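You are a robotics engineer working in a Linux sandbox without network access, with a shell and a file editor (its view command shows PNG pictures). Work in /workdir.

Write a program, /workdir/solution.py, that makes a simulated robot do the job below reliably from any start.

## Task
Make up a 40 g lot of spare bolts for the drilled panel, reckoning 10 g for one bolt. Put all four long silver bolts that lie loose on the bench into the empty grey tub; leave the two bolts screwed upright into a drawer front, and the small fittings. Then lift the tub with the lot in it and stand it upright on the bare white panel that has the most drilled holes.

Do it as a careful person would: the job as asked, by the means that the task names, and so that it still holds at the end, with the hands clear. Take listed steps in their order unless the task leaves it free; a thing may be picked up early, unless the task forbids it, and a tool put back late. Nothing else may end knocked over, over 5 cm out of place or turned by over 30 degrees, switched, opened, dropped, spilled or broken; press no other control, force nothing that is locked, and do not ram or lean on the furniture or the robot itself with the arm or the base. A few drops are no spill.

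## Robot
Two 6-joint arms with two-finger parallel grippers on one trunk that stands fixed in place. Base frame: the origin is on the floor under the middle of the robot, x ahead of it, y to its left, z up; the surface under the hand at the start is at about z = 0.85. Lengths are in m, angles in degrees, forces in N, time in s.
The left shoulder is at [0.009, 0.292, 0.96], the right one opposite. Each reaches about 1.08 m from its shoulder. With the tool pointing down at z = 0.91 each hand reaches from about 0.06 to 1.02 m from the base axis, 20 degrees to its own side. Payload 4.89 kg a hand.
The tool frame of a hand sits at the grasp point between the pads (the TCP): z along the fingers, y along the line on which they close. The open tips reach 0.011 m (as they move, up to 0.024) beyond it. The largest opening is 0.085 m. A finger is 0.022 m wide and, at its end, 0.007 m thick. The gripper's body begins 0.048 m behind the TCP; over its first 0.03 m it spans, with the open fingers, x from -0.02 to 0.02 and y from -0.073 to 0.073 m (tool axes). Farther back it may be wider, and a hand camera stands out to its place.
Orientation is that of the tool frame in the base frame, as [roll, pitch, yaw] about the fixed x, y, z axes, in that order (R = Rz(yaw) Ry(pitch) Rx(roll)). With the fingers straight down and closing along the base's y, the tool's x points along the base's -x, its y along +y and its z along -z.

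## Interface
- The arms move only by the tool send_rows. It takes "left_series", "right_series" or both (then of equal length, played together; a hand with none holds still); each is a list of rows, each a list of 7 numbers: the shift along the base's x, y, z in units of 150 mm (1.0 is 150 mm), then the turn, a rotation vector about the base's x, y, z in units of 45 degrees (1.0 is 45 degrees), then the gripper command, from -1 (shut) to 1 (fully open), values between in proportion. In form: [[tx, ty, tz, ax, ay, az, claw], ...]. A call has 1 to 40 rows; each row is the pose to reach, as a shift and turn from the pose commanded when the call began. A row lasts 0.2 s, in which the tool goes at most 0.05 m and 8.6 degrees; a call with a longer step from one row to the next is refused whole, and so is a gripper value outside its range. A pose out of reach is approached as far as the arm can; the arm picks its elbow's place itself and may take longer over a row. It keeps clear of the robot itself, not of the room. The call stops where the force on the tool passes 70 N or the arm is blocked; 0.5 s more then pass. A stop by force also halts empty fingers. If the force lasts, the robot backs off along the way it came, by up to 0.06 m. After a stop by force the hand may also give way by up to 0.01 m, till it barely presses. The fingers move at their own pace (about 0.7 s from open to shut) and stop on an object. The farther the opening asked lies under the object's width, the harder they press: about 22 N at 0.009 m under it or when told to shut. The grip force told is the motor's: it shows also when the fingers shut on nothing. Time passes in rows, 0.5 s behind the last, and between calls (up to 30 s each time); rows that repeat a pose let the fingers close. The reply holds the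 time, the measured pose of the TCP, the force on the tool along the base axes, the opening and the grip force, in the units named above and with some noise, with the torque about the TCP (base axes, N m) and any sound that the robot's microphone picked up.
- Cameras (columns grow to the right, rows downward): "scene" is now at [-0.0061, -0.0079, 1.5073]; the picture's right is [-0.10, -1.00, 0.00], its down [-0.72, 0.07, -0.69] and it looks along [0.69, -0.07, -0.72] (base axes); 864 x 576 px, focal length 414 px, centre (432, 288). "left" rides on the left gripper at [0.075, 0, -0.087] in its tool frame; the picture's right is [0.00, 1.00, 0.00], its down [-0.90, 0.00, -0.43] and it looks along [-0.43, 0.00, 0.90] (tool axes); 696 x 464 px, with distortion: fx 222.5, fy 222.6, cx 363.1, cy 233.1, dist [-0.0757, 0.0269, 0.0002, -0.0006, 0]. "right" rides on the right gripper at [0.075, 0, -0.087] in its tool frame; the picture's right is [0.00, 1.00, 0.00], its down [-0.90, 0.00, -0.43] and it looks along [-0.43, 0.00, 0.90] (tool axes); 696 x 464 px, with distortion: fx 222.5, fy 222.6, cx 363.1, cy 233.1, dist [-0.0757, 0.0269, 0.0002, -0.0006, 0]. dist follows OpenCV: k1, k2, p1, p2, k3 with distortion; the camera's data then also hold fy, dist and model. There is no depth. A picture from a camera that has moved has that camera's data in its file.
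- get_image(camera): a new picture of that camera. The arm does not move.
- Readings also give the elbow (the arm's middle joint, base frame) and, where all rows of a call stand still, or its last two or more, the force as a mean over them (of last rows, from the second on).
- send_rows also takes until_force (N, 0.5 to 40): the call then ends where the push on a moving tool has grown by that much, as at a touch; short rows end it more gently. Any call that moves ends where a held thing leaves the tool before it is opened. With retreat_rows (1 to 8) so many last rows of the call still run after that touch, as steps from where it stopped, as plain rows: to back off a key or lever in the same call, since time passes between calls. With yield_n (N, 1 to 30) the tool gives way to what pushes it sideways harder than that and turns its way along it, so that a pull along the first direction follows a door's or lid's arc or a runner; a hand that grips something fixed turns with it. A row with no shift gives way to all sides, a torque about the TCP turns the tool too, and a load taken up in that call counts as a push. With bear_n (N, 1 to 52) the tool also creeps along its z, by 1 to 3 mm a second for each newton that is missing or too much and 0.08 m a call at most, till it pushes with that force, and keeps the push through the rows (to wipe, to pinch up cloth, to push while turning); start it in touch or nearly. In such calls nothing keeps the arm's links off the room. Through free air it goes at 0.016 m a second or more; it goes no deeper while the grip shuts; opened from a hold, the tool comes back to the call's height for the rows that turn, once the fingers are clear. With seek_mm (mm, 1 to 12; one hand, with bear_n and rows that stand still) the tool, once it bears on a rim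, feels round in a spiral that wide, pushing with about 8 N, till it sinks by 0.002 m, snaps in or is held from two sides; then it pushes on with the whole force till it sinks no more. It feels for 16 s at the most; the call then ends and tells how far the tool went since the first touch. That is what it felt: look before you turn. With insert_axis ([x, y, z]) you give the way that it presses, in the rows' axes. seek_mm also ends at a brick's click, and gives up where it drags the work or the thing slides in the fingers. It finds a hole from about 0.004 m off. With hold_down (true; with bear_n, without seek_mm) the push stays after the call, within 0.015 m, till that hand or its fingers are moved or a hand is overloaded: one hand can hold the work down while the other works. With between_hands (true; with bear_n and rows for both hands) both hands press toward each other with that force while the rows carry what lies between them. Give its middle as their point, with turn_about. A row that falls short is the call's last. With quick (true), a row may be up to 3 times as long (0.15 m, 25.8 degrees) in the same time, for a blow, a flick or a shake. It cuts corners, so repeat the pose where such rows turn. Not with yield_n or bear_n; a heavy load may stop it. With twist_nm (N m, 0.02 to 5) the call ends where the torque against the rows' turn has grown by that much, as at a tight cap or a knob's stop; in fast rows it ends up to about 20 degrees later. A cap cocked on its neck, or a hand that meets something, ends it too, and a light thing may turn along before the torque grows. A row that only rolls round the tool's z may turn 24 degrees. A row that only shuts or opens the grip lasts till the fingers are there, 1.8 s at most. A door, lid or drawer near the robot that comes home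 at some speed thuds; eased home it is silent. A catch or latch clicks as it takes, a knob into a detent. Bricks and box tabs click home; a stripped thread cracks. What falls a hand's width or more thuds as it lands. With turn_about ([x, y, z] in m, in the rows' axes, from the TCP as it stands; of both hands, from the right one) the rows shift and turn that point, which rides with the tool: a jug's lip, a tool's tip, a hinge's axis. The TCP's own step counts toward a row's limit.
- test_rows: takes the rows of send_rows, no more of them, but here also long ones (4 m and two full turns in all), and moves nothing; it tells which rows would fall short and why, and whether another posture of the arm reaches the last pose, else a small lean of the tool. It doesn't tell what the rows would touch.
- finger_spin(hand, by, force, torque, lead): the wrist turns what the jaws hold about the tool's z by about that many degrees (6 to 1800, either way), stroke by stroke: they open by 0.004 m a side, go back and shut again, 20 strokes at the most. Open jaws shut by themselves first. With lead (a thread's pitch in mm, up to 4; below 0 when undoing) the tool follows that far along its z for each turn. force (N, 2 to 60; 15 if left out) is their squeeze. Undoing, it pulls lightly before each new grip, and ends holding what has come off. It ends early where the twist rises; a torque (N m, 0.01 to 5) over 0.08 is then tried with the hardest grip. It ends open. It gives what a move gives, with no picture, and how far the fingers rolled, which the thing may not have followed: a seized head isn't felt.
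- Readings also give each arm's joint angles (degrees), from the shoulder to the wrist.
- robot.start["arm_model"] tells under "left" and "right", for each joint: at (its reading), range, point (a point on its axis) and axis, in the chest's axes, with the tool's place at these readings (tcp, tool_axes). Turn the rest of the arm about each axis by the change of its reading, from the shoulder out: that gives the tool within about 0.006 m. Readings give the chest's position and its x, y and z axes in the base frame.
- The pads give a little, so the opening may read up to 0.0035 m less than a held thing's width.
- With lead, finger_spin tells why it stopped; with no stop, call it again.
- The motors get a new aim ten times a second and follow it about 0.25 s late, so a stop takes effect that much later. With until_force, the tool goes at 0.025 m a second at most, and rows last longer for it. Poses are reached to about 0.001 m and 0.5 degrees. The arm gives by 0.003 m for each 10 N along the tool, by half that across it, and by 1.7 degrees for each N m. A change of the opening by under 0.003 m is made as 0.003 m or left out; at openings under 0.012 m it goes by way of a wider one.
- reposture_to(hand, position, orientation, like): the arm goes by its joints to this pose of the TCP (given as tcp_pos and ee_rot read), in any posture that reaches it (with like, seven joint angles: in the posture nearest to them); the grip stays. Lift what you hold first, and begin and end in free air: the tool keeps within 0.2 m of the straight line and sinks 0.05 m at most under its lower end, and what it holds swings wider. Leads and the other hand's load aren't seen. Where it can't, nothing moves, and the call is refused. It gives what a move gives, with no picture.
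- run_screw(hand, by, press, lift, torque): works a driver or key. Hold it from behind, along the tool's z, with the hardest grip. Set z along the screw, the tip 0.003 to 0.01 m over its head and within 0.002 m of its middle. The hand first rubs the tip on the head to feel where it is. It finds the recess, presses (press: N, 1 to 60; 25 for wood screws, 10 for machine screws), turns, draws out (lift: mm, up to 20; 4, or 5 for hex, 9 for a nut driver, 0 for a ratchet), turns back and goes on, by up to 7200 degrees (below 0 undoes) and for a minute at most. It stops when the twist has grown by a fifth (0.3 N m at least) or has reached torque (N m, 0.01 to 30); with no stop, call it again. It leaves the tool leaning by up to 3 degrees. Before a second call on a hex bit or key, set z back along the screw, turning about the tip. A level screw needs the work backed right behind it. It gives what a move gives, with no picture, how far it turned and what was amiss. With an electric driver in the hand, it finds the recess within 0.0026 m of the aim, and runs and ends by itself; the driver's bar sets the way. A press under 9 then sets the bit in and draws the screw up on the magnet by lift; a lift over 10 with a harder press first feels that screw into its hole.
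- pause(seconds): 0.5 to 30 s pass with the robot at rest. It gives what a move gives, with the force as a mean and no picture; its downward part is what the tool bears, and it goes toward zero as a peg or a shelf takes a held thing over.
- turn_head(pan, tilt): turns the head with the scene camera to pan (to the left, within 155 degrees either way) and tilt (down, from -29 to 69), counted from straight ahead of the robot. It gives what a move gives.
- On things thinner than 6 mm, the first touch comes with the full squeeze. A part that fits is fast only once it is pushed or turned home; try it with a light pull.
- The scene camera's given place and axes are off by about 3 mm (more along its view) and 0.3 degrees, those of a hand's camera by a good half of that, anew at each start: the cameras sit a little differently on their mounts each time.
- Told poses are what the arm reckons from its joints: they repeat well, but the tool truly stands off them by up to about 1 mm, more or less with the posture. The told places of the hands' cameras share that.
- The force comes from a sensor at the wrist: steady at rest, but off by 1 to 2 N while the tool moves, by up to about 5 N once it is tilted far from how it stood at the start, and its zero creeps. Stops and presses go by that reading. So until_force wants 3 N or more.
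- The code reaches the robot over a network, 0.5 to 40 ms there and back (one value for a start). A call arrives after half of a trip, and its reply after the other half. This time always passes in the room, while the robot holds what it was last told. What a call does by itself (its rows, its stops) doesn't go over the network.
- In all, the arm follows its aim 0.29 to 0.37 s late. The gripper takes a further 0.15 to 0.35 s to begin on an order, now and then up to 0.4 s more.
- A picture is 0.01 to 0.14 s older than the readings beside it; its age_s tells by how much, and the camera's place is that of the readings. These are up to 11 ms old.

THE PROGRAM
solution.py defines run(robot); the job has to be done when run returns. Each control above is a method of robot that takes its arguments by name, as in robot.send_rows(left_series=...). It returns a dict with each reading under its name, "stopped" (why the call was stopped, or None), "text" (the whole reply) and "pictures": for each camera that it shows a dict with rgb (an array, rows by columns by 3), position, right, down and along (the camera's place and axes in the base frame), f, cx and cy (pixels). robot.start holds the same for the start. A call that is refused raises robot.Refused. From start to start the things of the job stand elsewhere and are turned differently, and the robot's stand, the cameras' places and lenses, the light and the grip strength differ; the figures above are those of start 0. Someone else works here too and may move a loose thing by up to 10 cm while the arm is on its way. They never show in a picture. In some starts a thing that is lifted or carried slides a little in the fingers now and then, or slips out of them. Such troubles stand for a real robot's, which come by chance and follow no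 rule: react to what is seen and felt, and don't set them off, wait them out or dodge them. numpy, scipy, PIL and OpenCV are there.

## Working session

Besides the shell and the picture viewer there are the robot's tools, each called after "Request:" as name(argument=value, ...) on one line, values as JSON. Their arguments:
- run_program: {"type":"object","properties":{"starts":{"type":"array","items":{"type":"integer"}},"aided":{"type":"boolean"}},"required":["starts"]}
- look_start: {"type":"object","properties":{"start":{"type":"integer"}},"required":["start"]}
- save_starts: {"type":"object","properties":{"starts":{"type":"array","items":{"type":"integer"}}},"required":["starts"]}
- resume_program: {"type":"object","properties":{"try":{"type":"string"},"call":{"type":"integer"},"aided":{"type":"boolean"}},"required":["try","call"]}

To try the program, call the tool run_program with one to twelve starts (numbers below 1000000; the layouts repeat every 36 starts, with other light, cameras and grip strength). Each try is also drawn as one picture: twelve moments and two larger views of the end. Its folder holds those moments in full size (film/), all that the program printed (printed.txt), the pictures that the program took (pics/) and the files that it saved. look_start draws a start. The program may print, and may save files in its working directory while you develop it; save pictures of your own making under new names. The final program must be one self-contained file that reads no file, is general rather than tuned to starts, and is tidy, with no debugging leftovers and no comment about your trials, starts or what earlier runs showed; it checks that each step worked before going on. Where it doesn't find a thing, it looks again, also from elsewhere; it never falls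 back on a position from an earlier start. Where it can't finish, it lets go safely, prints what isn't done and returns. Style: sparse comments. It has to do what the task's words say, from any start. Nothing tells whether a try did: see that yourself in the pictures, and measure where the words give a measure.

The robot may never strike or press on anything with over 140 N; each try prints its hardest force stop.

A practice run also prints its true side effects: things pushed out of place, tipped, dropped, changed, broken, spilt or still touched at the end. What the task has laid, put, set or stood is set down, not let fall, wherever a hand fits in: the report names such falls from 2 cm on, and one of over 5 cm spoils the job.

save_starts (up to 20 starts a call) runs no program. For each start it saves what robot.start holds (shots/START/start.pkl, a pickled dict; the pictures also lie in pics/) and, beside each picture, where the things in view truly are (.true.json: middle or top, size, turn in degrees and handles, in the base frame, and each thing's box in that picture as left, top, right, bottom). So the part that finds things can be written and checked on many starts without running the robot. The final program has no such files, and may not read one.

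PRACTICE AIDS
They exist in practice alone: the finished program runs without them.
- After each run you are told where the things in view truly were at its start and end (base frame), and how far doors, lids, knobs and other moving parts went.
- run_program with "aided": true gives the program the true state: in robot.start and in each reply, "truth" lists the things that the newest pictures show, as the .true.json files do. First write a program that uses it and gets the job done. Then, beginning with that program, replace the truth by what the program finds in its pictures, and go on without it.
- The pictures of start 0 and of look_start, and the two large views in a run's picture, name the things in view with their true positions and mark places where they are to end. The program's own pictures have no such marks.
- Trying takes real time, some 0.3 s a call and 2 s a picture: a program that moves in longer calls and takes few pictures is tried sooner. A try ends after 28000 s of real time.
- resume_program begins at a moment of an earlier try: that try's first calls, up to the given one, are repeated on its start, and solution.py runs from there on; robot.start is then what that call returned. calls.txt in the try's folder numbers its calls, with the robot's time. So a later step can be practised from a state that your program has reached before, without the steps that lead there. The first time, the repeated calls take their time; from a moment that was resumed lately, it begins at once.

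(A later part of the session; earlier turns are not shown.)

View /workdir/dev/s1.png

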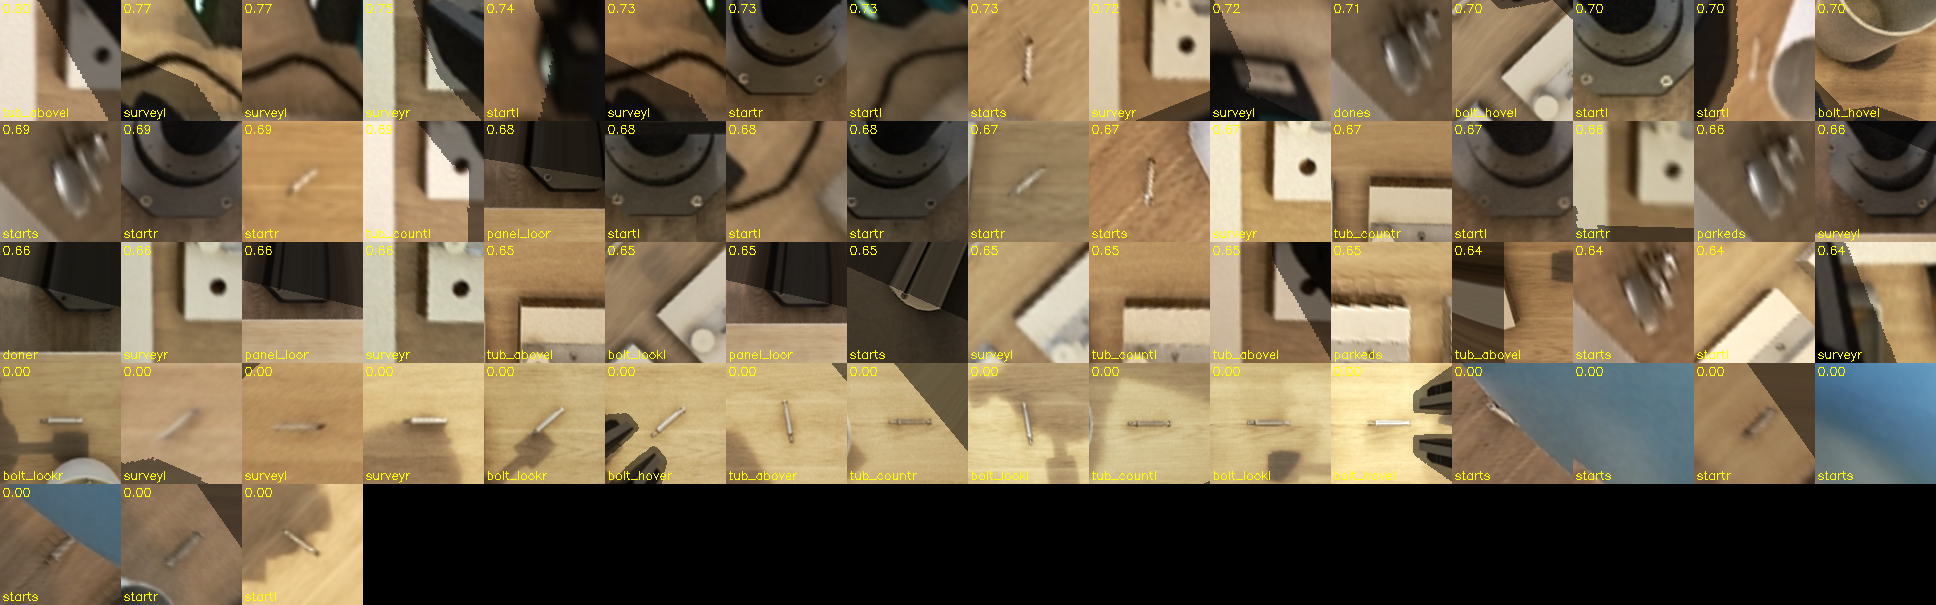

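```bash
cd /workdir && ls dev runs && cat dev/main.py
```

```text
dev:
aided.py
all.pkl
base.py
bolt_raw.pkl
bolts.py
calib.py
data.py
ev_all.py
ev_bolt.py
ev_hole.py
ev_tub.py
hole_raw.pkl
main.py
panel.py
rep_all.py
s1.png
s2.png
sheet.py
show_bolt.py
tub.py
tub_raw.pkl
view.py
z.png

runs:
002_start1
003_start0
004_start0
005_start0
005_start4
006_start1
006_start10
006_start13
006_start16
006_start2
006_start3
006_start7
006_start8
"""Put the four loose bolts into the grey tub, then stand the tub on the panel with the most holes.

Hand poses are (position, yaw, tilt). At yaw 0 and tilt 0 the fingers point down and the
hand camera is on the robot's side; a positive tilt leans the hand so that the camera is on top.
"""
from dataclasses import dataclass, field
from itertools import product

import cv2
import numpy as np
from scipy import ndimage, optimize
from scipy.spatial.transform import Rotation

LOT = 4
BENCH = 0.85
BOLT_LENGTH, BOLT_DIA = 0.043, 0.006
TUB_R, TUB_H, RIM_R = 0.038, 0.085, 0.037
PANEL_HALF, PANEL_TOP = np.array([0.14, 0.0625]), BENCH + 0.015

OPEN = 0.085
TIP = 0.024  # shut fingertips beyond the TCP
MOUNT = np.array([0.075, 0, -0.087])
MOUNT_AXES = np.array([[0, 1, 0], [-0.9026, 0, -0.4305], [-0.4305, 0, 0.9026]])

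TRAVEL = 1.01
STANDOFF = 0.075
BOLT_OPENING, RELEASE_OPENING = 0.02, 0.011
RELEASE_DEPTH = 0.019  # TCP under the rim; any deeper and the finger links meet it
TUB_GRIP_HEIGHT, TUB_LIFT = 0.061, 0.042


class Unfinished(Exception):
    pass


# ---------------------------------------------------------------- geometry

def wrap(angle):
    return (angle + 180) % 360 - 180


def unit(angle):
    a = np.radians(angle)
    return np.stack([np.cos(a), np.sin(a)], -1)


def frame(angle):
    return unit(np.array([angle, angle + 90]))


def heading(v):
    return np.degrees(np.arctan2(v[1], v[0]))


def at(xy, z):
    xy = np.asarray(xy, float)[..., :2]
    return np.concatenate([xy, np.full(xy.shape[:-1] + (1,), z)], -1)


def apart(a, b):
    return np.linalg.norm(np.asarray(a)[..., :2] - np.asarray(b)[..., :2], axis=-1)


def lattice(xs, ys):
    return np.stack(np.meshgrid(xs, ys, indexing="ij"), -1)


def tool(yaw, tilt=0):
    return Rotation.from_euler("ZY", [yaw, 180 + tilt], degrees=True).as_matrix()


def tip_reach(opening):
    return TIP - 0.013 * (opening / OPEN) ** 2.3


def gripper_parts(opening):
    """Convex pieces of the gripper, as corner points in the tool frame."""
    y, tip = opening / 2, tip_reach(opening)
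    pad = [*product([-0.012, 0.012], [y - 0.001, y + 0.009], [tip + 0.001]),
           *product([-0.014, 0.014], [y - 0.001, y + 0.017], [tip - 0.04])]
    links = [*product([-0.014, 0.014], [y - 0.001, y + 0.032], [tip - 0.044, tip - 0.055]),
             *product([-0.02, 0.02], [0.006, 0.075], [-0.07, -0.085])]
    body = [*product([-0.03, 0.03], [-0.045, 0.045], [-0.062, -0.08])]
    return [np.array(body)] + [np.array(part) * [1, side, 1] for part in (pad, links) for side in (1, -1)]


def hand_envelope(opening):
    """Points that fill the hand's outline, in the tool frame."""
    back, y = np.arange(0, 0.171, 0.005), opening / 2
    wide = np.interp(back, [0, 0.035, 0.05, 0.085, 0.11, 0.12], [y + 0.008, y + 0.014, y + 0.034, 0.07, 0.07, 0.045])
    deep = np.interp(back, [0.04, 0.05, 0.085, 0.09], [0.011, 0.02, 0.02, 0.038])
    share = lattice(np.linspace(-1, 1, 5), np.linspace(-1, 1, 9)).reshape(-1, 2)
    return np.vstack([at(share * [d, w], TIP - b) for b, d, w in zip(back, deep, wide)])


# ---------------------------------------------------------------- pictures

def tones(rgb):
    """Log brightness, and warmth (red over blue), which is high on wood and low on metal and paint."""
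    logs = np.log(np.asarray(rgb, np.float32) + 8)
    return logs.mean(-1), logs[..., 0] - logs[..., 2]


class View:
    """One picture with its camera. Given the finger opening, the hand's own gripper is masked out."""

    def __init__(self, picture, opening=None):
        self.rgb = np.asarray(picture["rgb"], np.float32)
        self.position = np.array(picture["position"], float)
        self.axes = np.array([picture[key] for key in ("right", "down", "along")], float)
        self.focal = np.array([picture["f"], picture.get("fy", picture["f"])])
        self.centre = np.array([picture["cx"], picture["cy"]]) - 0.5
        self.dist = np.array(picture.get("dist", np.zeros(5)), float)
        self.clear = np.ones(self.rgb.shape[:2], np.uint8)
        if opening is not None:
            for part in gripper_parts(opening):
                self.hide(self.on_hand(np.linspace(part[:, None], part[None], 5)), 3)
        self.wood = self.wood_tones()

    def lens(self, local):
        depth = np.maximum(local[..., 2], 1e-3)
        x, y = local[..., 0] / depth, local[..., 1] / depth
        k1, k2, p1, p2, k3 = self.dist
        r2 = x * x + y * y
        gain = 1 + r2 * (k1 + r2 * (k2 + r2 * k3))
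        u = x * gain + 2 * p1 * x * y + p2 * (r2 + 2 * x * x)
        v = y * gain + p1 * (r2 + 2 * y * y) + 2 * p2 * x * y
        pixels = np.stack([u, v], -1) * self.focal + self.centre
        pixels[(local[..., 2] < 1e-3) | (r2 > 9)] = -1e4
        return pixels.astype(np.float32)

    def project(self, points):
        return self.lens((points - self.position) @ self.axes.T)

    def on_hand(self, points):
        return self.lens((points - MOUNT) @ MOUNT_AXES.T)

    def hide(self, pixels, margin):
        pixels = pixels[pixels[..., 0] > -1e4]
        if len(pixels) > 2:
            hull = cv2.convexHull(np.round(pixels).astype(np.int32))
            cv2.fillConvexPoly(self.clear, hull, 0)
            cv2.polylines(self.clear, [hull], True, 0, 2 * margin)

    def hide_tub(self, xy, foot):
        ring = xy + (TUB_R + 0.003) * unit(np.arange(0, 360, 10))
        self.hide(self.project(np.array([at(ring, z) for z in foot + np.linspace(0, TUB_H, 4)])), 2)

    def sample(self, points):
        """Colours at a 2-d array of world points, and whether each is in view."""
        pixels = self.project(points)
        colours = cv2.remap(self.rgb, pixels, None, cv2.INTER_LINEAR, borderMode=cv2.BORDER_REPLICATE)
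        return colours, cv2.remap(self.clear, pixels, None, cv2.INTER_NEAREST) > 0

    def shows(self, xy, z, radius):
        return self.sample(at(xy + radius * unit(np.arange(0, 360, 20))[None], z))[1].all()

    def ground(self, z):
        """Middle and half width of the part of the level z that the picture shows well."""
        height = self.position[2] - z
        ahead = self.axes[2, :2] / max(-self.axes[2, 2], 0.5)
        return self.position[:2] + 0.8 * height * ahead, float(np.clip(1.4 * height, 0.2, 0.8))

    def grain(self, xy, z):
        """Width of one pixel at this place."""
        return np.linalg.norm(at(xy, z) - self.position) / self.focal[0]

    def wood_tones(self):
        centre, half = self.ground(BENCH)
        plan = Plan(self, centre, half, BENCH, half / 60)
        light, warmth = plan.light[plan.seen], plan.warmth[plan.seen]
        key = warmth + 0.3 * light
        low, high = np.percentile(key, [85, 97])
        lit = (key >= low) & (key <= high)
        return np.median(light[lit]), np.median(warmth[lit])

    def whiteness(self, light, warmth):
        """About 0 on wood, lit or shaded, and about 1 on white paint."""
        return (0.5 * (light - self.wood[0]) + self.wood[1] - warmth) / 0.45

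    def side_offset(self, opening):
        """How far a hand camera sits right of its told place, from the mirror symmetry of the fingers."""
        patch = lattice(opening / 2 + np.arange(-0.012, 0.02, 0.0005),
                        tip_reach(opening) + np.arange(-0.03, 0.003, 0.001))

        def edges(side, shift):
            points = np.insert(patch * [side, 1] - [shift, 0], 0, 0.011, axis=-1)
            light = tones(cv2.remap(self.rgb, self.on_hand(points), None, cv2.INTER_LINEAR))[0]
            return np.tanh(ndimage.gaussian_filter(light, 1, order=(1, 0)) / 0.1)

        return max(np.arange(-0.006, 0.006, 0.0002), key=lambda shift: (edges(1, shift) * edges(-1, shift)).sum())


class Plan:
    """A view redrawn from straight above, true to scale at the height z."""

    def __init__(self, view, centre, half, z, step):
        ticks = np.arange(-round(half / step), round(half / step) + 1) * step
        self.xy, self.step = lattice(ticks, ticks) + centre[:2], step
        self.rgb, self.seen = view.sample(at(self.xy, z))
        self.seen &= apart(self.xy, view.position) < 2.1 * (view.position[2] - z)
        self.light, self.warmth = tones(self.rgb)

    def cells(self, length):
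        return 2 * int(length / self.step / 2) + 1

    def read(self, layer, xy):
        index = np.moveaxis((xy - self.xy[0, 0]) / self.step, -1, 0)
        return ndimage.map_coordinates(layer, index, output=float, order=1)

    def peaks(self, score, least, spacing):
        tops = (score >= ndimage.maximum_filter(score, self.cells(spacing))) & (score > least)
        return sorted(map(tuple, np.argwhere(tops)), key=lambda cell: -score[cell])


# ---------------------------------------------------------------- finding the tub

def fit_rim(view, guess, z):
    """Middle and radius of the bright rim near a guess, or None if there is no clean circle."""
    rays, pitch = unit(np.arange(0, 360, 5)), 0.0004
    circle, grain = np.array([*guess, RIM_R]), view.grain(guess, z)
    inset = round(max(0.003, 1.8 * grain) / pitch)
    for span in (0.007, 0.004):
        radii = circle[2] + np.arange(-span - inset * pitch, span + inset * pitch, pitch)
        rings = circle[:2] + rays[:, None] * radii[:, None]
        colours, seen = view.sample(at(rings, z))
        light = ndimage.gaussian_filter(tones(colours)[0], (0.5, 1))
        middle = light[:, inset:-inset]
        rise = middle - light[:, :-2 * inset]
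        index = (rise + 0.5 * np.minimum(middle - light[:, 2 * inset:], rise)).argmax(1)
        rows = np.arange(len(rays))
        seen = seen[:, inset:-inset].all(1)
        points = rings[rows, index + inset][seen & (rise[rows, index] > 0.06)]
        if len(points) < 26:
            return None
        fit = optimize.least_squares(lambda c: apart(points, c) - c[2], circle, loss="cauchy", f_scale=0.0006)
        circle = fit.x
    on_circle = np.abs(fit.fun) < max(0.0012, 0.5 * grain)
    return circle if on_circle.sum() > 0.78 * seen.sum() else None


def find_tub(view, feet):
    """Place of the upright tub and the one of these levels that it stands on, or None."""
    found = []
    for foot in feet:
        z = foot + TUB_H
        centre, half = view.ground(z)
        plan = Plan(view, centre, half, z, float(np.clip(half / 200, 0.001, 0.002)))
        inset = max(0.004, 2 * view.grain(centre, z))
        light = cv2.GaussianBlur(plan.light, (0, 0), 0.001 / plan.step)
        score, count = np.zeros_like(light), np.zeros_like(light)
        for ray in unit(np.arange(0, 360, 10)):
            outer, inner = (tuple(-np.round(ray * r / plan.step).astype(int)) for r in (RIM_R, RIM_R - inset))
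            seen = np.roll(plan.seen, outer, (0, 1)) & np.roll(plan.seen, inner, (0, 1))
            score += seen * np.tanh((np.roll(light, outer, (0, 1)) - np.roll(light, inner, (0, 1))) / 0.12)
            count += seen
        score /= np.maximum(count, 20)
        for cell in plan.peaks(score, 0.6, 0.03)[:5]:
            circle = fit_rim(view, plan.xy[cell], z)
            if circle is None or abs(circle[2] - RIM_R) > 0.003:
                continue
            wall = circle[:2] + 0.029 * unit(np.arange(0, 360, 10))
            wall = wall[plan.read(plan.seen, wall) > 0.5]
            if len(wall) > 10 and np.median(plan.read(plan.warmth, wall)) < view.wood[1] - 0.06:
                found.append((abs(circle[2] - RIM_R) - 0.005 * score[cell], circle[:2], foot))
    return min(found, key=lambda tub: tub[0])[1:] if found else None


def tub_floor(view, xy, foot):
    """Fine detail on the floor of the tub."""
    plan = Plan(view, xy, 0.034, foot + 0.008, 0.001)
    detail = cv2.GaussianBlur(plan.light, (0, 0), 1) - ndimage.median_filter(plan.light, 19)
    return detail * (apart(plan.xy, xy) < 0.031)


# ---------------------------------------------------------------- finding the bolts

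@dataclass(eq=False)
class Bolt:
    xy: np.ndarray
    angle: float
    score: float
    eye: np.ndarray
    grain: float
    sightings: int = 1
    edges: np.ndarray = field(default_factory=lambda: np.zeros((0, 2)))  # panels close by


def oddness(plan):
    """How much each cell stands out, as bare metal does, from the ground round it; and that ground's tones."""
    ground = tones(cv2.medianBlur(plan.rgb.astype(np.uint8), plan.cells(0.024)))
    odd = np.hypot((plan.light - ground[0]) / 0.25, np.maximum(ground[1] - plan.warmth, 0) / 0.15)
    return np.tanh(odd) * plan.seen, ground


def bar_score(plan, odd, angle):
    """Response to a bolt-sized bar along this angle that has nothing beside or beyond it."""
    size = int(1.42 * len(odd))
    turn = cv2.getRotationMatrix2D(((len(odd) - 1) / 2,) * 2, -angle, 1)
    turn[:, 2] += (size - len(odd)) / 2
    upright = cv2.warpAffine(odd, turn, (size, size))
    piece = cv2.blur(upright, (plan.cells(0.006), plan.cells(0.012)))
    flank = cv2.blur(upright, (plan.cells(0.006), plan.cells(0.04)))

    def pair(layer, distance, axis):
        return [np.roll(layer, round(side * distance / plan.step), axis) for side in (1, -1)]

    body = np.array([piece] + pair(piece, 0.012, 0))
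    score = (body.min(0) + body.mean(0)) / 2 - np.max(pair(piece, 0.034, 0) + pair(flank, 0.012, 1), 0)
    return cv2.warpAffine(score, turn, odd.shape, flags=cv2.INTER_LINEAR | cv2.WARP_INVERSE_MAP)


def measure_bolt(view, bolt):
    """Refine a bolt's place and direction. False if it isn't wholly in view or not of a bolt's size."""
    plan = Plan(view, bolt.xy, 0.055, BENCH + BOLT_DIA / 2, 0.00075)
    odd, ground = oddness(plan)
    along, across = np.arange(-0.036, 0.0361, 0.001), np.arange(-0.012, 0.0121, 0.001)
    core = np.abs(across) < 0.0035

    def strip(xy, angle):
        return plan.read(odd, xy + lattice(along, across) @ frame(angle))

    def contrast(change):
        values = strip(bolt.xy + change[0] * unit(bolt.angle + 90), bolt.angle + change[1])[np.abs(along) < 0.019]
        return values[:, core].mean() - 0.5 * values[:, np.abs(across) > 0.0065].mean()

    shift, turn = max(product(np.arange(-0.003, 0.0031, 0.0005), range(-15, 16, 2)), key=contrast)
    xy, angle = bolt.xy + shift * unit(bolt.angle + 90), bolt.angle + turn
    profile = strip(xy, angle)[:, core].mean(1)
    total = np.cumsum(profile - 0.5 * np.median(profile[np.abs(along) < 0.015]))
    first, last = max(product(range(len(along) // 2), range(len(along) // 2, len(along))),
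                      key=lambda ends: total[ends[1]] - total[ends[0]])
    bolt.xy, bolt.angle = xy + unit(angle) * (along[first] + along[last] + 0.001) / 2, angle
    white = plan.seen & (view.whiteness(*ground) > 0.55)
    bolt.edges = plan.xy[::3, ::3][white[::3, ::3]]
    length = along[last] - along[first]
    ends = bolt.xy + np.outer([-0.5, 0, 0.5], BOLT_LENGTH * unit(angle))
    return plan.read(plan.seen, ends).min() > 0.5 and abs(length - BOLT_LENGTH) < 0.008 + 3 * bolt.grain


def find_bolts(view):
    """Bolt-shaped things that lie alone on the wood."""
    z = BENCH + BOLT_DIA / 2
    centre, half = view.ground(z)
    plan = Plan(view, centre, half, z, float(np.clip(half / 250, 0.001, 0.002)))
    odd, _ = oddness(plan)
    white = view.whiteness(plan.light, plan.warmth)
    angles = np.arange(0, 180, 12)
    scores = np.array([bar_score(plan, odd, angle) for angle in angles])
    best, bolts = scores.max(0), []
    for cell in plan.peaks(best, 0.28, 0.04):
        xy, angle = plan.xy[cell], angles[scores[:, cell[0], cell[1]].argmax()]
        ring = xy + (unit(np.arange(0, 360, 10)) * [0.033, 0.015]) @ frame(angle)
        ring = ring[plan.read(plan.seen, ring) > 0.5]
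        if len(ring) < 20:
            continue
        low, high = np.percentile(plan.read(white, ring), [25, 75])
        on_wood = high < 0.35 and high - low < 0.55 and np.percentile(plan.read(plan.light, ring), 20) > view.wood[0] - 1.1
        bolt = Bolt(xy, angle, best[cell], view.position, view.grain(xy, z))
        if on_wood and plan.read(odd, ring).mean() < 0.27 and measure_bolt(view, bolt):
            bolts.append(bolt)
    return bolts


# ---------------------------------------------------------------- finding the panel

@dataclass(eq=False)
class Panel:
    xy: np.ndarray
    angle: float
    holes: int

    def bears(self, xy, margin):
        return (np.abs((xy - self.xy) @ frame(self.angle).T) <= PANEL_HALF - margin).all(-1)


def find_holes(view, centre, half):
    """Dark round spots with clean white paint all round them."""
    plan = Plan(view, centre, half, PANEL_TOP, 0.002)
    white = view.whiteness(plan.light, plan.warmth)
    disc = cv2.getStructuringElement(cv2.MORPH_ELLIPSE, (plan.cells(0.028),) * 2)
    depth = cv2.morphologyEx(cv2.GaussianBlur(plan.light, (0, 0), 0.6), cv2.MORPH_BLACKHAT, disc) * plan.seen
    holes, reach = [], 12
    for row, column in plan.peaks(depth, 0.35, 0.03):
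        if min(row, column) < reach or max(row, column) >= len(depth) - reach:
            continue
        window = np.s_[row - reach:row + reach + 1, column - reach:column + reach + 1]
        labels = ndimage.label(depth[window] > 0.5 * depth[row, column])[0]
        spot = plan.xy[window][labels == labels[reach, reach]]
        radius = apart(spot, spot.mean(0)).max() + plan.step / 2
        ring = spot.mean(0) + (radius + 0.005) * unit(np.arange(0, 360, 15))
        if (radius < 0.011 and len(spot) * plan.step ** 2 > 0.45 * np.pi * radius ** 2
                and plan.read(plan.seen, ring).mean() > 0.9
                and np.percentile(plan.read(white, ring), 10) > 0.35
                and np.percentile(plan.read(depth, ring), 90) < 0.2 * depth[row, column]):
            holes.append(spot.mean(0))
    return np.reshape(holes, (-1, 2))


def find_panel(view, near=None):
    """The white panel with the most holes, in the whole picture or close to where one was."""
    centre, half = view.ground(PANEL_TOP) if near is None else (near.xy, 0.3)
    holes = find_holes(view, centre, half)
    if len(holes) == 0:
        return None
    plan = Plan(view, centre, half, PANEL_TOP, 0.004)
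    white = np.clip((view.whiteness(plan.light, plan.warmth) - 0.45) / 0.2, -1, 1).astype(np.float32) * plan.seen
    marks = np.zeros_like(white)
    marks[tuple(np.round((holes - plan.xy[0, 0]) / plan.step).astype(int).T)] = 1
    ticks = np.arange(-45, 46) * plan.step
    best, panel = 0.25, None
    for angle in range(0, 180, 3):
        depth = (PANEL_HALF - np.abs(lattice(ticks, ticks) @ frame(angle).T)).min(-1).astype(np.float32)
        border = np.clip(depth / 0.002, -1, 1) * (np.abs(depth) < 0.016)
        inside = (depth > 0.008).astype(np.float32)
        outline, bare, count = (cv2.filter2D(layer, -1, kernel, borderType=cv2.BORDER_CONSTANT) for layer, kernel in (
            (white, border / np.abs(border).sum()), (np.minimum(white, 0), inside / inside.sum()), (marks, inside)))
        score = (outline + 4 * bare + 0.1 * count) * (count > 0.5) * (bare > -0.08) * (outline > 0.15)
        if near is not None:
            score *= apart(plan.xy, near.xy) < 0.14
        cell = np.unravel_index(score.argmax(), score.shape)
        if score[cell] > best:
            best, panel = score[cell], Panel(plan.xy[cell], angle, round(float(count[cell])))
    return panel
```

```bash
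cd /workdir && cat dev/aided.py && cat dev/data.py dev/ev_all.py dev/rep_all.py dev/sheet.py
```

```text
import numpy as np, cv2, pickle
from scipy.spatial.transform import Rotation

BENCH = 0.85
TUB_R, TUB_H = 0.038, 0.085
TIP = 0.024
TRAVEL = 1.01
LOG = []
import builtins
TXT = []
def print(*a):
    t = ' '.join(str(x) for x in a); TXT.append(t)
    if any(k in t for k in ('LOST','GONE','NO ','placed','PANEL MOVED')) or ('TUB MOVED' in t): builtins.print(t[:150])

def wrap(a): return (a + 180) % 360 - 180
def unit(a): return np.array([np.cos(np.radians(a)), np.sin(np.radians(a))])
def heading(v): return np.degrees(np.arctan2(v[1], v[0]))
def at(xy, z): return np.array([xy[0], xy[1], z])
def tool(yaw, tilt=0.0): return Rotation.from_euler('ZY', [yaw, 180 + tilt], degrees=True)

class Hand:
    def __init__(s, job, name):
        s.job, s.name = job, name
        s.side = 1 if name == 'left' else -1
        s.base = np.array([0.06, 0.42 * s.side])
        s.opening = 0.085
    @property
    def pos(s): return np.array(s.job.state[s.name + '_tcp_pos'], float)
    @property
    def rot(s): return Rotation.from_euler('xyz', s.job.state[s.name + '_ee_rot'], degrees=True)
    @property
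    def width(s): return s.job.state[s.name + '_grip_width']
    def angles(s):
        m = s.rot.as_matrix()
        yaw = heading(m[:, 1]) - 90
        return yaw, np.degrees(np.arctan2(-m[:2, 2] @ unit(yaw), -m[2, 2]))
    def azimuth(s, p, yaw, tilt):
        d = (p - 0.242 * tool(yaw, tilt).as_matrix()[:, 2])[:2] - s.base
        return heading(d) + s.side * np.degrees(np.arcsin(min(1, 0.127 / np.linalg.norm(d))))
    def unwound(s, p, yaw, tilt):
        az = s.azimuth(p, yaw, tilt)
        return az + wrap(yaw - az)
    def stretch(s, p, yaw, tilt=0):
        z = tool(yaw, tilt).as_matrix()[:, 2]
        w = p - 0.242 * z - at(s.base, 0.96)
        az = s.azimuth(p, yaw, tilt)
        lat = at(unit(az + 90), 0)
        u = np.cross(z, lat); u /= np.linalg.norm(u)
        v = w - 0.1 * u
        return np.linalg.norm(v - (v @ lat) * lat)
    def reaches(s, p, yaw, tilt=0):
        return 0.2 < s.stretch(p, yaw, tilt) < 0.805 and abs(wrap(yaw - s.azimuth(p, yaw, tilt))) < 160
    def move(s, p, yaw=None, tilt=None, width=None, speed=0.22, hold=0, **kw):
        p = np.array(p, float)
        y0, t0 = s.angles(); p0 = s.pos
        y0 = s.unwound(p0, y0, t0)
        yaw = y0 if yaw is None else yaw
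        tilt = t0 if tilt is None else tilt
        yaw = s.unwound(p, yaw, tilt)
        if width is not None: s.opening = width
        n = max(1, int(np.ceil(max(np.linalg.norm(p - p0) / (0.2 * speed), np.hypot(yaw - y0, tilt - t0) / 8))))
        path = [(p0 + (p - p0) * f, tool(y0 + (yaw - y0) * f, t0 + (tilt - t0) * f)) for f in np.arange(1, n + 1) / n] 
        path += path[-1:] * hold
        for i in range(0, len(path), 20):
            a, r = s.pos, s.rot
            rows = [[*((q - a) / 0.15), *((R * r.inv()).as_rotvec(degrees=True) / 45), s.opening / 0.0425 - 1] for q, R in path[i:i + 20]]
            st = s.job.state = s.job.robot.send_rows(**{s.name + '_series': np.array(rows).tolist()}, **kw)
            print(f"{st['time_s']:6.1f} {s.name} -> {np.round(p,4)} y{yaw:.0f} t{tilt:.0f} err {np.round((s.pos-p)*1000,1)} F{st[s.name+'_force']} w{s.width} g{st[s.name+'_grasp_force']} J{st[s.name+'_joint angles']}", st['stopped'] or '', [l for l in st['text'].split('\n') if l.split(':')[0] not in st or 'sound' in l or 'short' in l])
            if st['stopped']: return st['stopped']

def hand_points(w):
    s = np.arange(0, 0.171, 0.005)
    hy = np.interp(s, [0, .035, .05, .085, .11, .12, .17], [w/2+.008, w/2+.014, w/2+.034, .07, .07, .045, .045])
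    hx = np.interp(s, [0, .04, .05, .085, .09, .17], [.011, .011, .02, .02, .038, .038])
    f = np.linspace(-1, 1, 9)
    return np.array([[a * x, b * y, TIP - d] for d, x, y in zip(s, hx, hy) for a in f[::2] for b in f])

class Job:
    def __init__(s, robot):
        s.robot, s.state = robot, robot.start
        s.hands = [Hand(s, 'left'), Hand(s, 'right')]
        s.bolts, s.tub, s.panel, s.tubz = [], None, None, BENCH
        s.note(robot.start)
    def note(s, r):
        for t in r['truth']:
            c = np.array(t.get('centre', [0,0,0]))
            if t['name'] == 'glue tub':
                if s.tub is not None and np.linalg.norm(s.tub - c[:2]) > 0.004: print('   TUB MOVED', s.tub, c, t['tilt'])
                s.tub = c[:2]; s.tubz = t['foot_top_z'][0]
            if t['name'] == 'drilled panel':
                if s.panel is not None and np.linalg.norm(s.panel[0] - c[:2]) > 0.004: print('   PANEL MOVED', s.panel, c, t['yaw'])
                s.panel = (c[:2], t['yaw'])
        for t in r['truth']:
            c = np.array(t.get('centre', [0,0,0]))
            if t['name'] == 'spare cam bolt' and c[2] < 0.872 and np.linalg.norm(c[:2] - s.tub) > 0.038:
                old = [b for b in s.bolts if np.linalg.norm(b[0] - c[:2]) < 0.01]
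                if not old: print('   NEW BOLT', c, t['yaw'])
                s.bolts = [b for b in s.bolts if np.linalg.norm(b[0] - c[:2]) >= 0.01] + [(c[:2], t['yaw'] + 90)]
        return [np.array(t['centre'][:2]) for t in r['truth'] if t['name'] == 'spare cam bolt']
    def look(s, cam, tag):
        r = s.robot.get_image(camera=cam)
        LOG.append(dict(tag=tag, cam=cam, reply={k: v for k, v in r.items() if k != 'pictures'}))
        return s.note(r)
    def park(s, h):
        goal = at(h.base + [0.36, 0], 1.2)
        if np.linalg.norm(h.pos - goal) > 0.02:
            h.move(at(h.pos, max(h.pos[2], 1.08)), tilt=0)
            h.move(goal, 0, 0, 0.085)
    def use(s, h):
        for o in s.hands:
            if o is not h: s.park(o)
    def grasps(s, b):
        out = []
        for h in s.hands:
            if not h.reaches(at(s.tub, TRAVEL), h.azimuth(at(s.tub, TRAVEL), 0, 0)): continue
            for end in (0, 180):
                for tilt, cost in ((35, 0), (45, 1), (22, 2)):
                    u = unit(b[1] + end); yaw = b[1] + end + 180
                    m = tool(yaw, tilt).as_matrix()
                    p = at(b[0] - 0.011 * u, BENCH) - TIP * m[:, 2] + 0.011 * m[:, 0]
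                    back = p - 0.07 * m[:, 2]
                    if not all(h.reaches(*q) for q in ((p, yaw, tilt), (back, yaw, tilt), (at(back, TRAVEL), yaw, tilt), (at(back, TRAVEL), yaw, 0), (at(p, TRAVEL), yaw, 0))): continue
                    pts = hand_points(0.02) @ m.T
                    pts = np.vstack([pts + p + (back - p) * f for f in (0, .5, 1)])
                    gap = np.hypot(np.maximum(np.linalg.norm(pts[:, :2] - s.tub, axis=1) - TUB_R, 0), np.maximum(pts[:, 2] - BENCH - TUB_H, 0)).min()
                    if gap < 0.006: continue
                    out.append((cost + 100 * max(0, 0.025 - gap) + abs(wrap(yaw - h.azimuth(p, yaw, tilt))) / 200 + 3 * max(0, h.stretch(back, yaw, tilt) - 0.65) + 3*max(0,h.stretch(at(s.tub,TRAVEL),0,0)-0.65), h, p, back, yaw, tilt, gap))
        return sorted(out, key=lambda o: o[0])
    def fetch(s, b):
        g = s.grasps(b)
        if not g: print('NO GRASP', b); return None
        _, h, p, back, yaw, tilt, gap = g[0]
        print('grasp', b, h.name, yaw, tilt, 'gap', gap)
        s.use(h)
        h.move(at(back, TRAVEL), yaw, 0, 0.05)
        seen = s.look(h.name, 'bolt_look')
        s.bolts = [x for x in s.bolts if np.linalg.norm(x[0] - b[0]) > 0.01]
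        if not any(np.linalg.norm(c - b[0]) < 0.01 for c in seen): print('BOLT GONE'); return None
        h.move(at(back, TRAVEL - 0.02), yaw, tilt, 0.02)
        h.move(back, yaw, tilt)
        seen = s.look(h.name, 'bolt_hover')
        s.bolts = [x for x in s.bolts if np.linalg.norm(x[0] - b[0]) > 0.01]
        if not any(np.linalg.norm(c - b[0]) < 0.01 for c in seen): print('BOLT GONE 2'); h.move(at(back, TRAVEL)); return None
        h.move(p + [0, 0, 0.012], yaw, tilt, speed=0.1, until_force=8)
        h.move(p - [0, 0, 0.004], yaw, tilt, until_force=4)
        print('touch', h.pos - p)
        q = h.pos + [0, 0, 0.001]
        h.move(q, yaw, tilt)
        h.move(q, yaw, tilt, 0.0, hold=1)
        stop = h.move(back, yaw, tilt, speed=0.12) or h.move(at(back, TRAVEL), yaw, 0)
        if stop or h.width < 0.003:
            print('LOST'); h.move(at(h.pos, 1.05), yaw, 0, 0.085); s.look(h.name, 'lost'); return None
        return h
    def deposit(s, h):
        for k in range(4):
            tub = s.tub; p = at(tub, TRAVEL)
            yaw = h.angles()[0]; az = h.azimuth(p, 0, 0)
            yaw = az + np.clip(wrap(yaw - az), -140, 140)
            stop = h.move(p, yaw, 0)
            if stop or h.width < 0.003: break
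            s.look(h.name, 'tub_above')
            if np.linalg.norm(tub - s.tub) > 0.003: continue
            stop = h.move(at(tub, 0.955), yaw, 0, speed=0.1) or h.move(at(tub, 0.916), yaw, 0, until_force=3)
            if h.width < 0.003: break
            s.look(h.name, 'tub_in')
            if np.linalg.norm(tub - s.tub) > 0.003: h.move(p); continue
            h.move(h.pos, yaw, 0, 0.011, hold=1)
            h.move(p, yaw, 0)
            h.move(at(tub + 0.06 * unit(yaw), TRAVEL), yaw, 0, 0.085)
            s.look(h.name, 'tub_count')
            return True
        print('LOST ON WAY'); h.move(at(h.pos, 1.05), None, 0, 0.085); s.look(h.name, 'lost')
    def survey(s):
        rng = np.random.default_rng(int(1000 * s.tub[0]))
        d = s.tub - s.panel[0]
        along = unit(90 if s.panel[0][1] < 0 else 135)
        for f in (-0.2, 0.0, 0.25):
            p = at(s.tub + along * f + rng.uniform(-.05, .03, 2), rng.uniform(1.05, 1.12))
            h = min(s.hands, key=lambda h: np.linalg.norm(p[:2] - h.base))
            yaw = heading(along) - 90 + rng.uniform(-30, 30)
            if not h.reaches(p, yaw): continue
            s.use(h); h.move(p, yaw, 0, 0.085); s.look(h.name, 'survey')
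    def carry(s):
        hs = [h for h in s.hands if all(h.reaches(at(c, 0.975), h.azimuth(at(c, 1), 0, 0)) for c in (s.tub, s.panel[0]))]
        if not hs: print('NO ARM FOR TUB'); return True
        h = hs[0]; s.use(h)
        pan = s.panel[0]; yaw = h.azimuth(at(pan, 1), 0, 0)
        p = at(pan - 0.05 * unit(yaw), 1.05)
        while not h.reaches(p, yaw): p[:2] -= 0.01 * unit(yaw)
        h.move(p, yaw, 0, 0.085); s.look(h.name, 'panel_look')
        for k in range(3):
            tub = s.tub; yaw = h.azimuth(at(tub, 1), 0, 0)
            h.move(at(tub, 0.99), yaw, 0, 0.085); s.look(h.name, 'tub_open')
            if np.linalg.norm(tub - s.tub) < 0.002: break
        if h.move(at(tub, s.tubz + 0.065), yaw, 0, until_force=5): h.move(at(tub, 0.99)); return False
        s.look(h.name, 'tub_around')
        h.move(h.pos, yaw, 0, 0.06, hold=1)
        stop = h.move(at(tub, 0.915 + 0.043), yaw, 0, speed=0.06)
        s.look(h.name, 'tub_lifted')
        for k in range(3):
            if stop: break
            pan = s.panel[0]; yaw = h.azimuth(at(pan, 1), 0, 0)
            stop = h.move(at(pan, 0.958), yaw, 0, speed=0.1)
            s.look(h.name, 'panel_over'); s.look('scene', 'panel_over')
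            if np.linalg.norm(pan - s.panel[0]) < 0.005: break
        if stop:
            print('TUB LOST'); h.move(at(h.pos, 1.03), width=0.085); s.look(h.name, 'tub_lost'); s.look('scene', 'tub_lost'); return False
        h.move(at(pan, 0.92), yaw, 0, until_force=4)
        h.move(h.pos, yaw, 0, 0.085, hold=1)
        h.move(at(pan, 0.98), yaw, 0, speed=0.1)
        h.move(at(pan - 0.03 * unit(yaw), 1.03), yaw, 0)
        s.look(h.name, 'done')
        s.park(h); s.look('scene', 'done')
        return True
    def do(s):
        r = s.robot.test_rows(left_series=[[0,0,0.1,0,0,0,1]]); print({k: v for k, v in r.items() if k not in ('pictures', 'truth')})
        for h in s.hands: s.park(h)
        s.look('scene', 'parked')
        s.survey()
        placed = 0
        for k in range(9):
            if placed == 4: break
            if not s.bolts: s.survey()
            if not s.bolts: break
            b = min(s.bolts, key=lambda b: b[0][1])
            h = s.fetch(b)
            if h and s.deposit(h): placed += 1
        print('placed', placed)
        for k in range(3):
            if s.carry(): break

def run(robot):
    try:
        Job(robot).do()
    finally:
        open('log.txt','w').write('\n'.join(TXT))
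        pickle.dump(dict(start={k: v for k, v in robot.start.items() if k != 'pictures'}, log=LOG), open('log.pkl', 'wb'))
import glob, json, pickle, os, re, numpy as np, cv2
def pic(path):
    d=json.load(open(path[:-4]+'.json'))
    d={k:(np.array(v) if isinstance(v,list) else v) for k,v in d.items()}
    d['rgb']=cv2.imread(path)[:,:,::-1].copy()
    return d
def run_items(run):
    L=pickle.load(open(run+'/log.pkl','rb'))
    ps=[p for p in sorted(glob.glob(run+'/pics/*.png')) if not os.path.basename(p).startswith('000')]
    assert len(ps)==len(L['log']),(run,len(ps),len(L['log']))
    out=[]
    for p,e in zip(ps,L['log']):
        assert e['cam'] in p
        out.append(dict(path=p,tag=e['tag'],cam=e['cam'],state=e['reply'],truth=e['reply'].get('truth',[]),run=run))
    return out
def all_items(pat='runs/00[5-9]_start*'):
    return [i for r in sorted(glob.glob(pat)) if os.path.exists(r+'/log.pkl') for i in run_items(r)]
def start_items():
    out=[]
    for d in sorted(glob.glob('shots/*'),key=lambda s:int(s.split('/')[1])):
        s=pickle.load(open(d+'/start.pkl','rb')); s.pop('pictures')
        tr={}
        for c in ('scene','left','right'):
            for t in json.load(open(f'{d}/pics/000_{c}.true.json'))['things']: tr[(t['name'],tuple(t.get('centre',[0])))]=t
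        for c in ('scene','left','right'):
            out.append(dict(path=f'{d}/pics/000_{c}.png',tag='start',cam=c,state=s,truth=list(tr.values()),run=d))
    return out
OPEN=dict(bolt_look=.05,bolt_hover=.02,tub_above=.006,tub_in=.006,tub_lifted=.075,panel_over=.075)
def opening(i): return None if i['cam']=='scene' else i.get('opening',OPEN.get(i['tag'],.085))
def things(i,name): return [t for t in i['truth'] if t['name']==name]
def loose_truth(items):
    """All loose bolt places per run (any time)."""
    d={}
    for i in items:
        for t in things(i,'spare cam bolt'):
            if t['centre'][2]<0.855: d.setdefault(i['run'],{})[tuple(np.round(t['centre'],2))]=t
    return d
import sys,time,collections; sys.path.insert(0,'dev')
from data import *; from main import *
from multiprocessing import Pool
cv2.setNumThreads(1)
it=all_items()+start_items()
last={}
for i in it:
    for n in ('glue tub','drilled panel'):
        t=things(i,n)
        if t: last[n]=t[0]
        i[n]=last[n]; i[n+'?']=bool(t)
LT=loose_truth(it)
def f(i):
    t0=time.process_time()
    v=View(pic(i['path']),opening(i)); T=i['glue tub']; foot=T['foot_top_z'][0]; txy=np.array(T['centre'][:2])
    r=dict(path=i['path'],tag=i['tag'],cam=i['cam'],open=opening(i),run=i['run'])
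    if i['tag'] not in ('panel_over','tub_lifted'):
        tub=find_tub(v,(BENCH,PANEL_TOP) if v.position[2]<1.16 else (foot,))
        r['tub']=None if tub is None else (apart(tub[0],txy),tub[1]-foot,tub[0])
        r['tubvis']=v.sample(at(txy+unit(np.arange(0,360,10))[None]*0.037,foot+TUB_H))[1].mean()
    v.hide_tub(txy,foot); t1=time.process_time()
    if i['tag'] not in ('panel_over','tub_lifted','tub_in','tub_around'):
        r['bolts']=[]
        for b in find_bolts(v):
            d,t=min([(apart(b.xy,t['centre']),t) for t in LT[i['run']].values()],key=lambda a:a[0])
            e=(b.xy-t['centre'][:2])@frame(t['yaw']+90).T
            r['bolts'].append(dict(xy=b.xy,score=b.score,d=d,e=e,da=wrap(2*(b.angle-t['yaw']-90))/2,grain=b.grain,**{k:r[k] for k in('path','tag','cam','open')}))
        r['missed']=[dict(xy=np.array(t['centre'][:2]),score=0,**{k:r[k] for k in('path','tag','cam','open')}) for t in things(i,'spare cam bolt') if t['centre'][2]<0.855 and v.shows(np.array(t['centre'][:2]),0.853,0.022) and apart(t['centre'],v.position)<2*(v.position[2]-.85) and not any(apart(b['xy'],t['centre'])<0.014 for b in r['bolts'])]
    t2=time.process_time()
    P=i['drilled panel']
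    if i['tag'] in ('panel_over','parked','start','survey','panel_look','done'):
        near=Panel(np.array(P['centre'][:2])+[0.03,-0.04],0,6) if i['tag'] in('panel_over','done','panel_look') else None
        p=find_panel(v,near)
        r['panel']=None if p is None else (np.round((p.xy-P['centre'][:2])@frame(P['yaw']).T*1000),wrap(2*(p.angle-P['yaw']))/2,p.holes)
    r['t']=(t1-t0,t2-t1,time.process_time()-t2)
    return r
if __name__=='__main__':
    with Pool(2) as p: R=p.map(f,it)
    pickle.dump(R,open('dev/all.pkl','wb'))
import sys,collections; sys.path.insert(0,'dev')
from data import *; from main import *; from sheet import *
def show(cs,out,txt=lambda c:f"{c['score']:.2f}"):
    ims=[]
    for c in cs:
        v=View(pic(c['path']),c['open']); p=Plan(v,c['xy'],0.06,0.853,0.001); im=p.rgb[:,:,::-1].astype(np.uint8).copy(); im[~p.seen]//=2
        cv2.putText(im,txt(c),(2,12),0,0.4,(0,255,255),1); cv2.putText(im,c['tag'][:9]+c['cam'][0],(2,116),0,0.4,(0,255,255),1); ims.append(im)
    sheet(ims,out,cols=16,w=121,labels=['']*len(ims))
if __name__=='__main__':
    R=pickle.load(open('dev/all.pkl','rb')); np.set_printoptions(precision=3,suppress=True,linewidth=170)
    print('time max',np.max([r['t'] for r in R],0))
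    print('tub wrong',[(r['path'],r['tag'],np.round(r['tub'][:2],3)) for r in R if r.get('tub') and (r['tub'][0]>0.01 or abs(r['tub'][1])>0.005)])
    print('tub missed',collections.Counter((r['tag'],r['cam'][0],round(r['tubvis'],1)) for r in R if 'tub' in r and r['tub'] is None and r['tubvis']>0.45))
    B=[b for r in R for b in r.get('bolts',[])]; M=[b for r in R for b in r.get('missed',[])]
    for tag in ('parked','start','survey','bolt_look','bolt_hover'):
        P=[b for b in B if b['tag']==tag and b['d']<0.014 and (b['grain']<0.0012 or 'bolt' not in tag)]
        print(tag,len(P),'missed',sum(m['tag']==tag for m in M),'false',sum(b['tag']==tag and b['d']>=0.014 for b in B),'err50/max',np.percentile([[*np.abs(b['e'])*1000,abs(b['da'])] for b in P],[50,100],axis=0).ravel(),'minscore',min(b['score'] for b in P))
    N=sorted([b for b in B if b['d']>=0.014],key=lambda b:-b['score'])
    show(N[:48]+M[:48],'dev/s1.png')
    d=collections.defaultdict(list)
    for r in R:
        if 'panel' in r:
            p=r['panel']; k=(r['tag'],r['cam']=='scene')
            d[k].append('-' if p is None else (f'{p[2]}' if np.abs(p[0]).max()<=12 and abs(p[1])<6 else f'X{p[2]}({p[0][0]:.0f},{p[0][1]:.0f},{p[1]:.0f})'))
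    for k,v in d.items(): print(k,' '.join(v))
import sys, cv2, numpy as np
def sheet(paths, out, cols=3, w=640, labels=None):
    ims=[]
    for i,p in enumerate(paths):
        im=cv2.imread(p) if isinstance(p,str) else p
        im=cv2.resize(im,(w,int(im.shape[0]*w/im.shape[1])),interpolation=cv2.INTER_AREA)
        cv2.putText(im,labels[i] if labels else str(i),(5,20),0,0.6,(0,255,255),2)
        ims.append(im)
    h=max(i.shape[0] for i in ims)
    ims=[np.pad(i,((0,h-i.shape[0]),(0,0),(0,0))) for i in ims]
    while len(ims)%cols: ims.append(np.zeros_like(ims[0]))
    cv2.imwrite(out,np.vstack([np.hstack(ims[i:i+cols]) for i in range(0,len(ims),cols)]))
```

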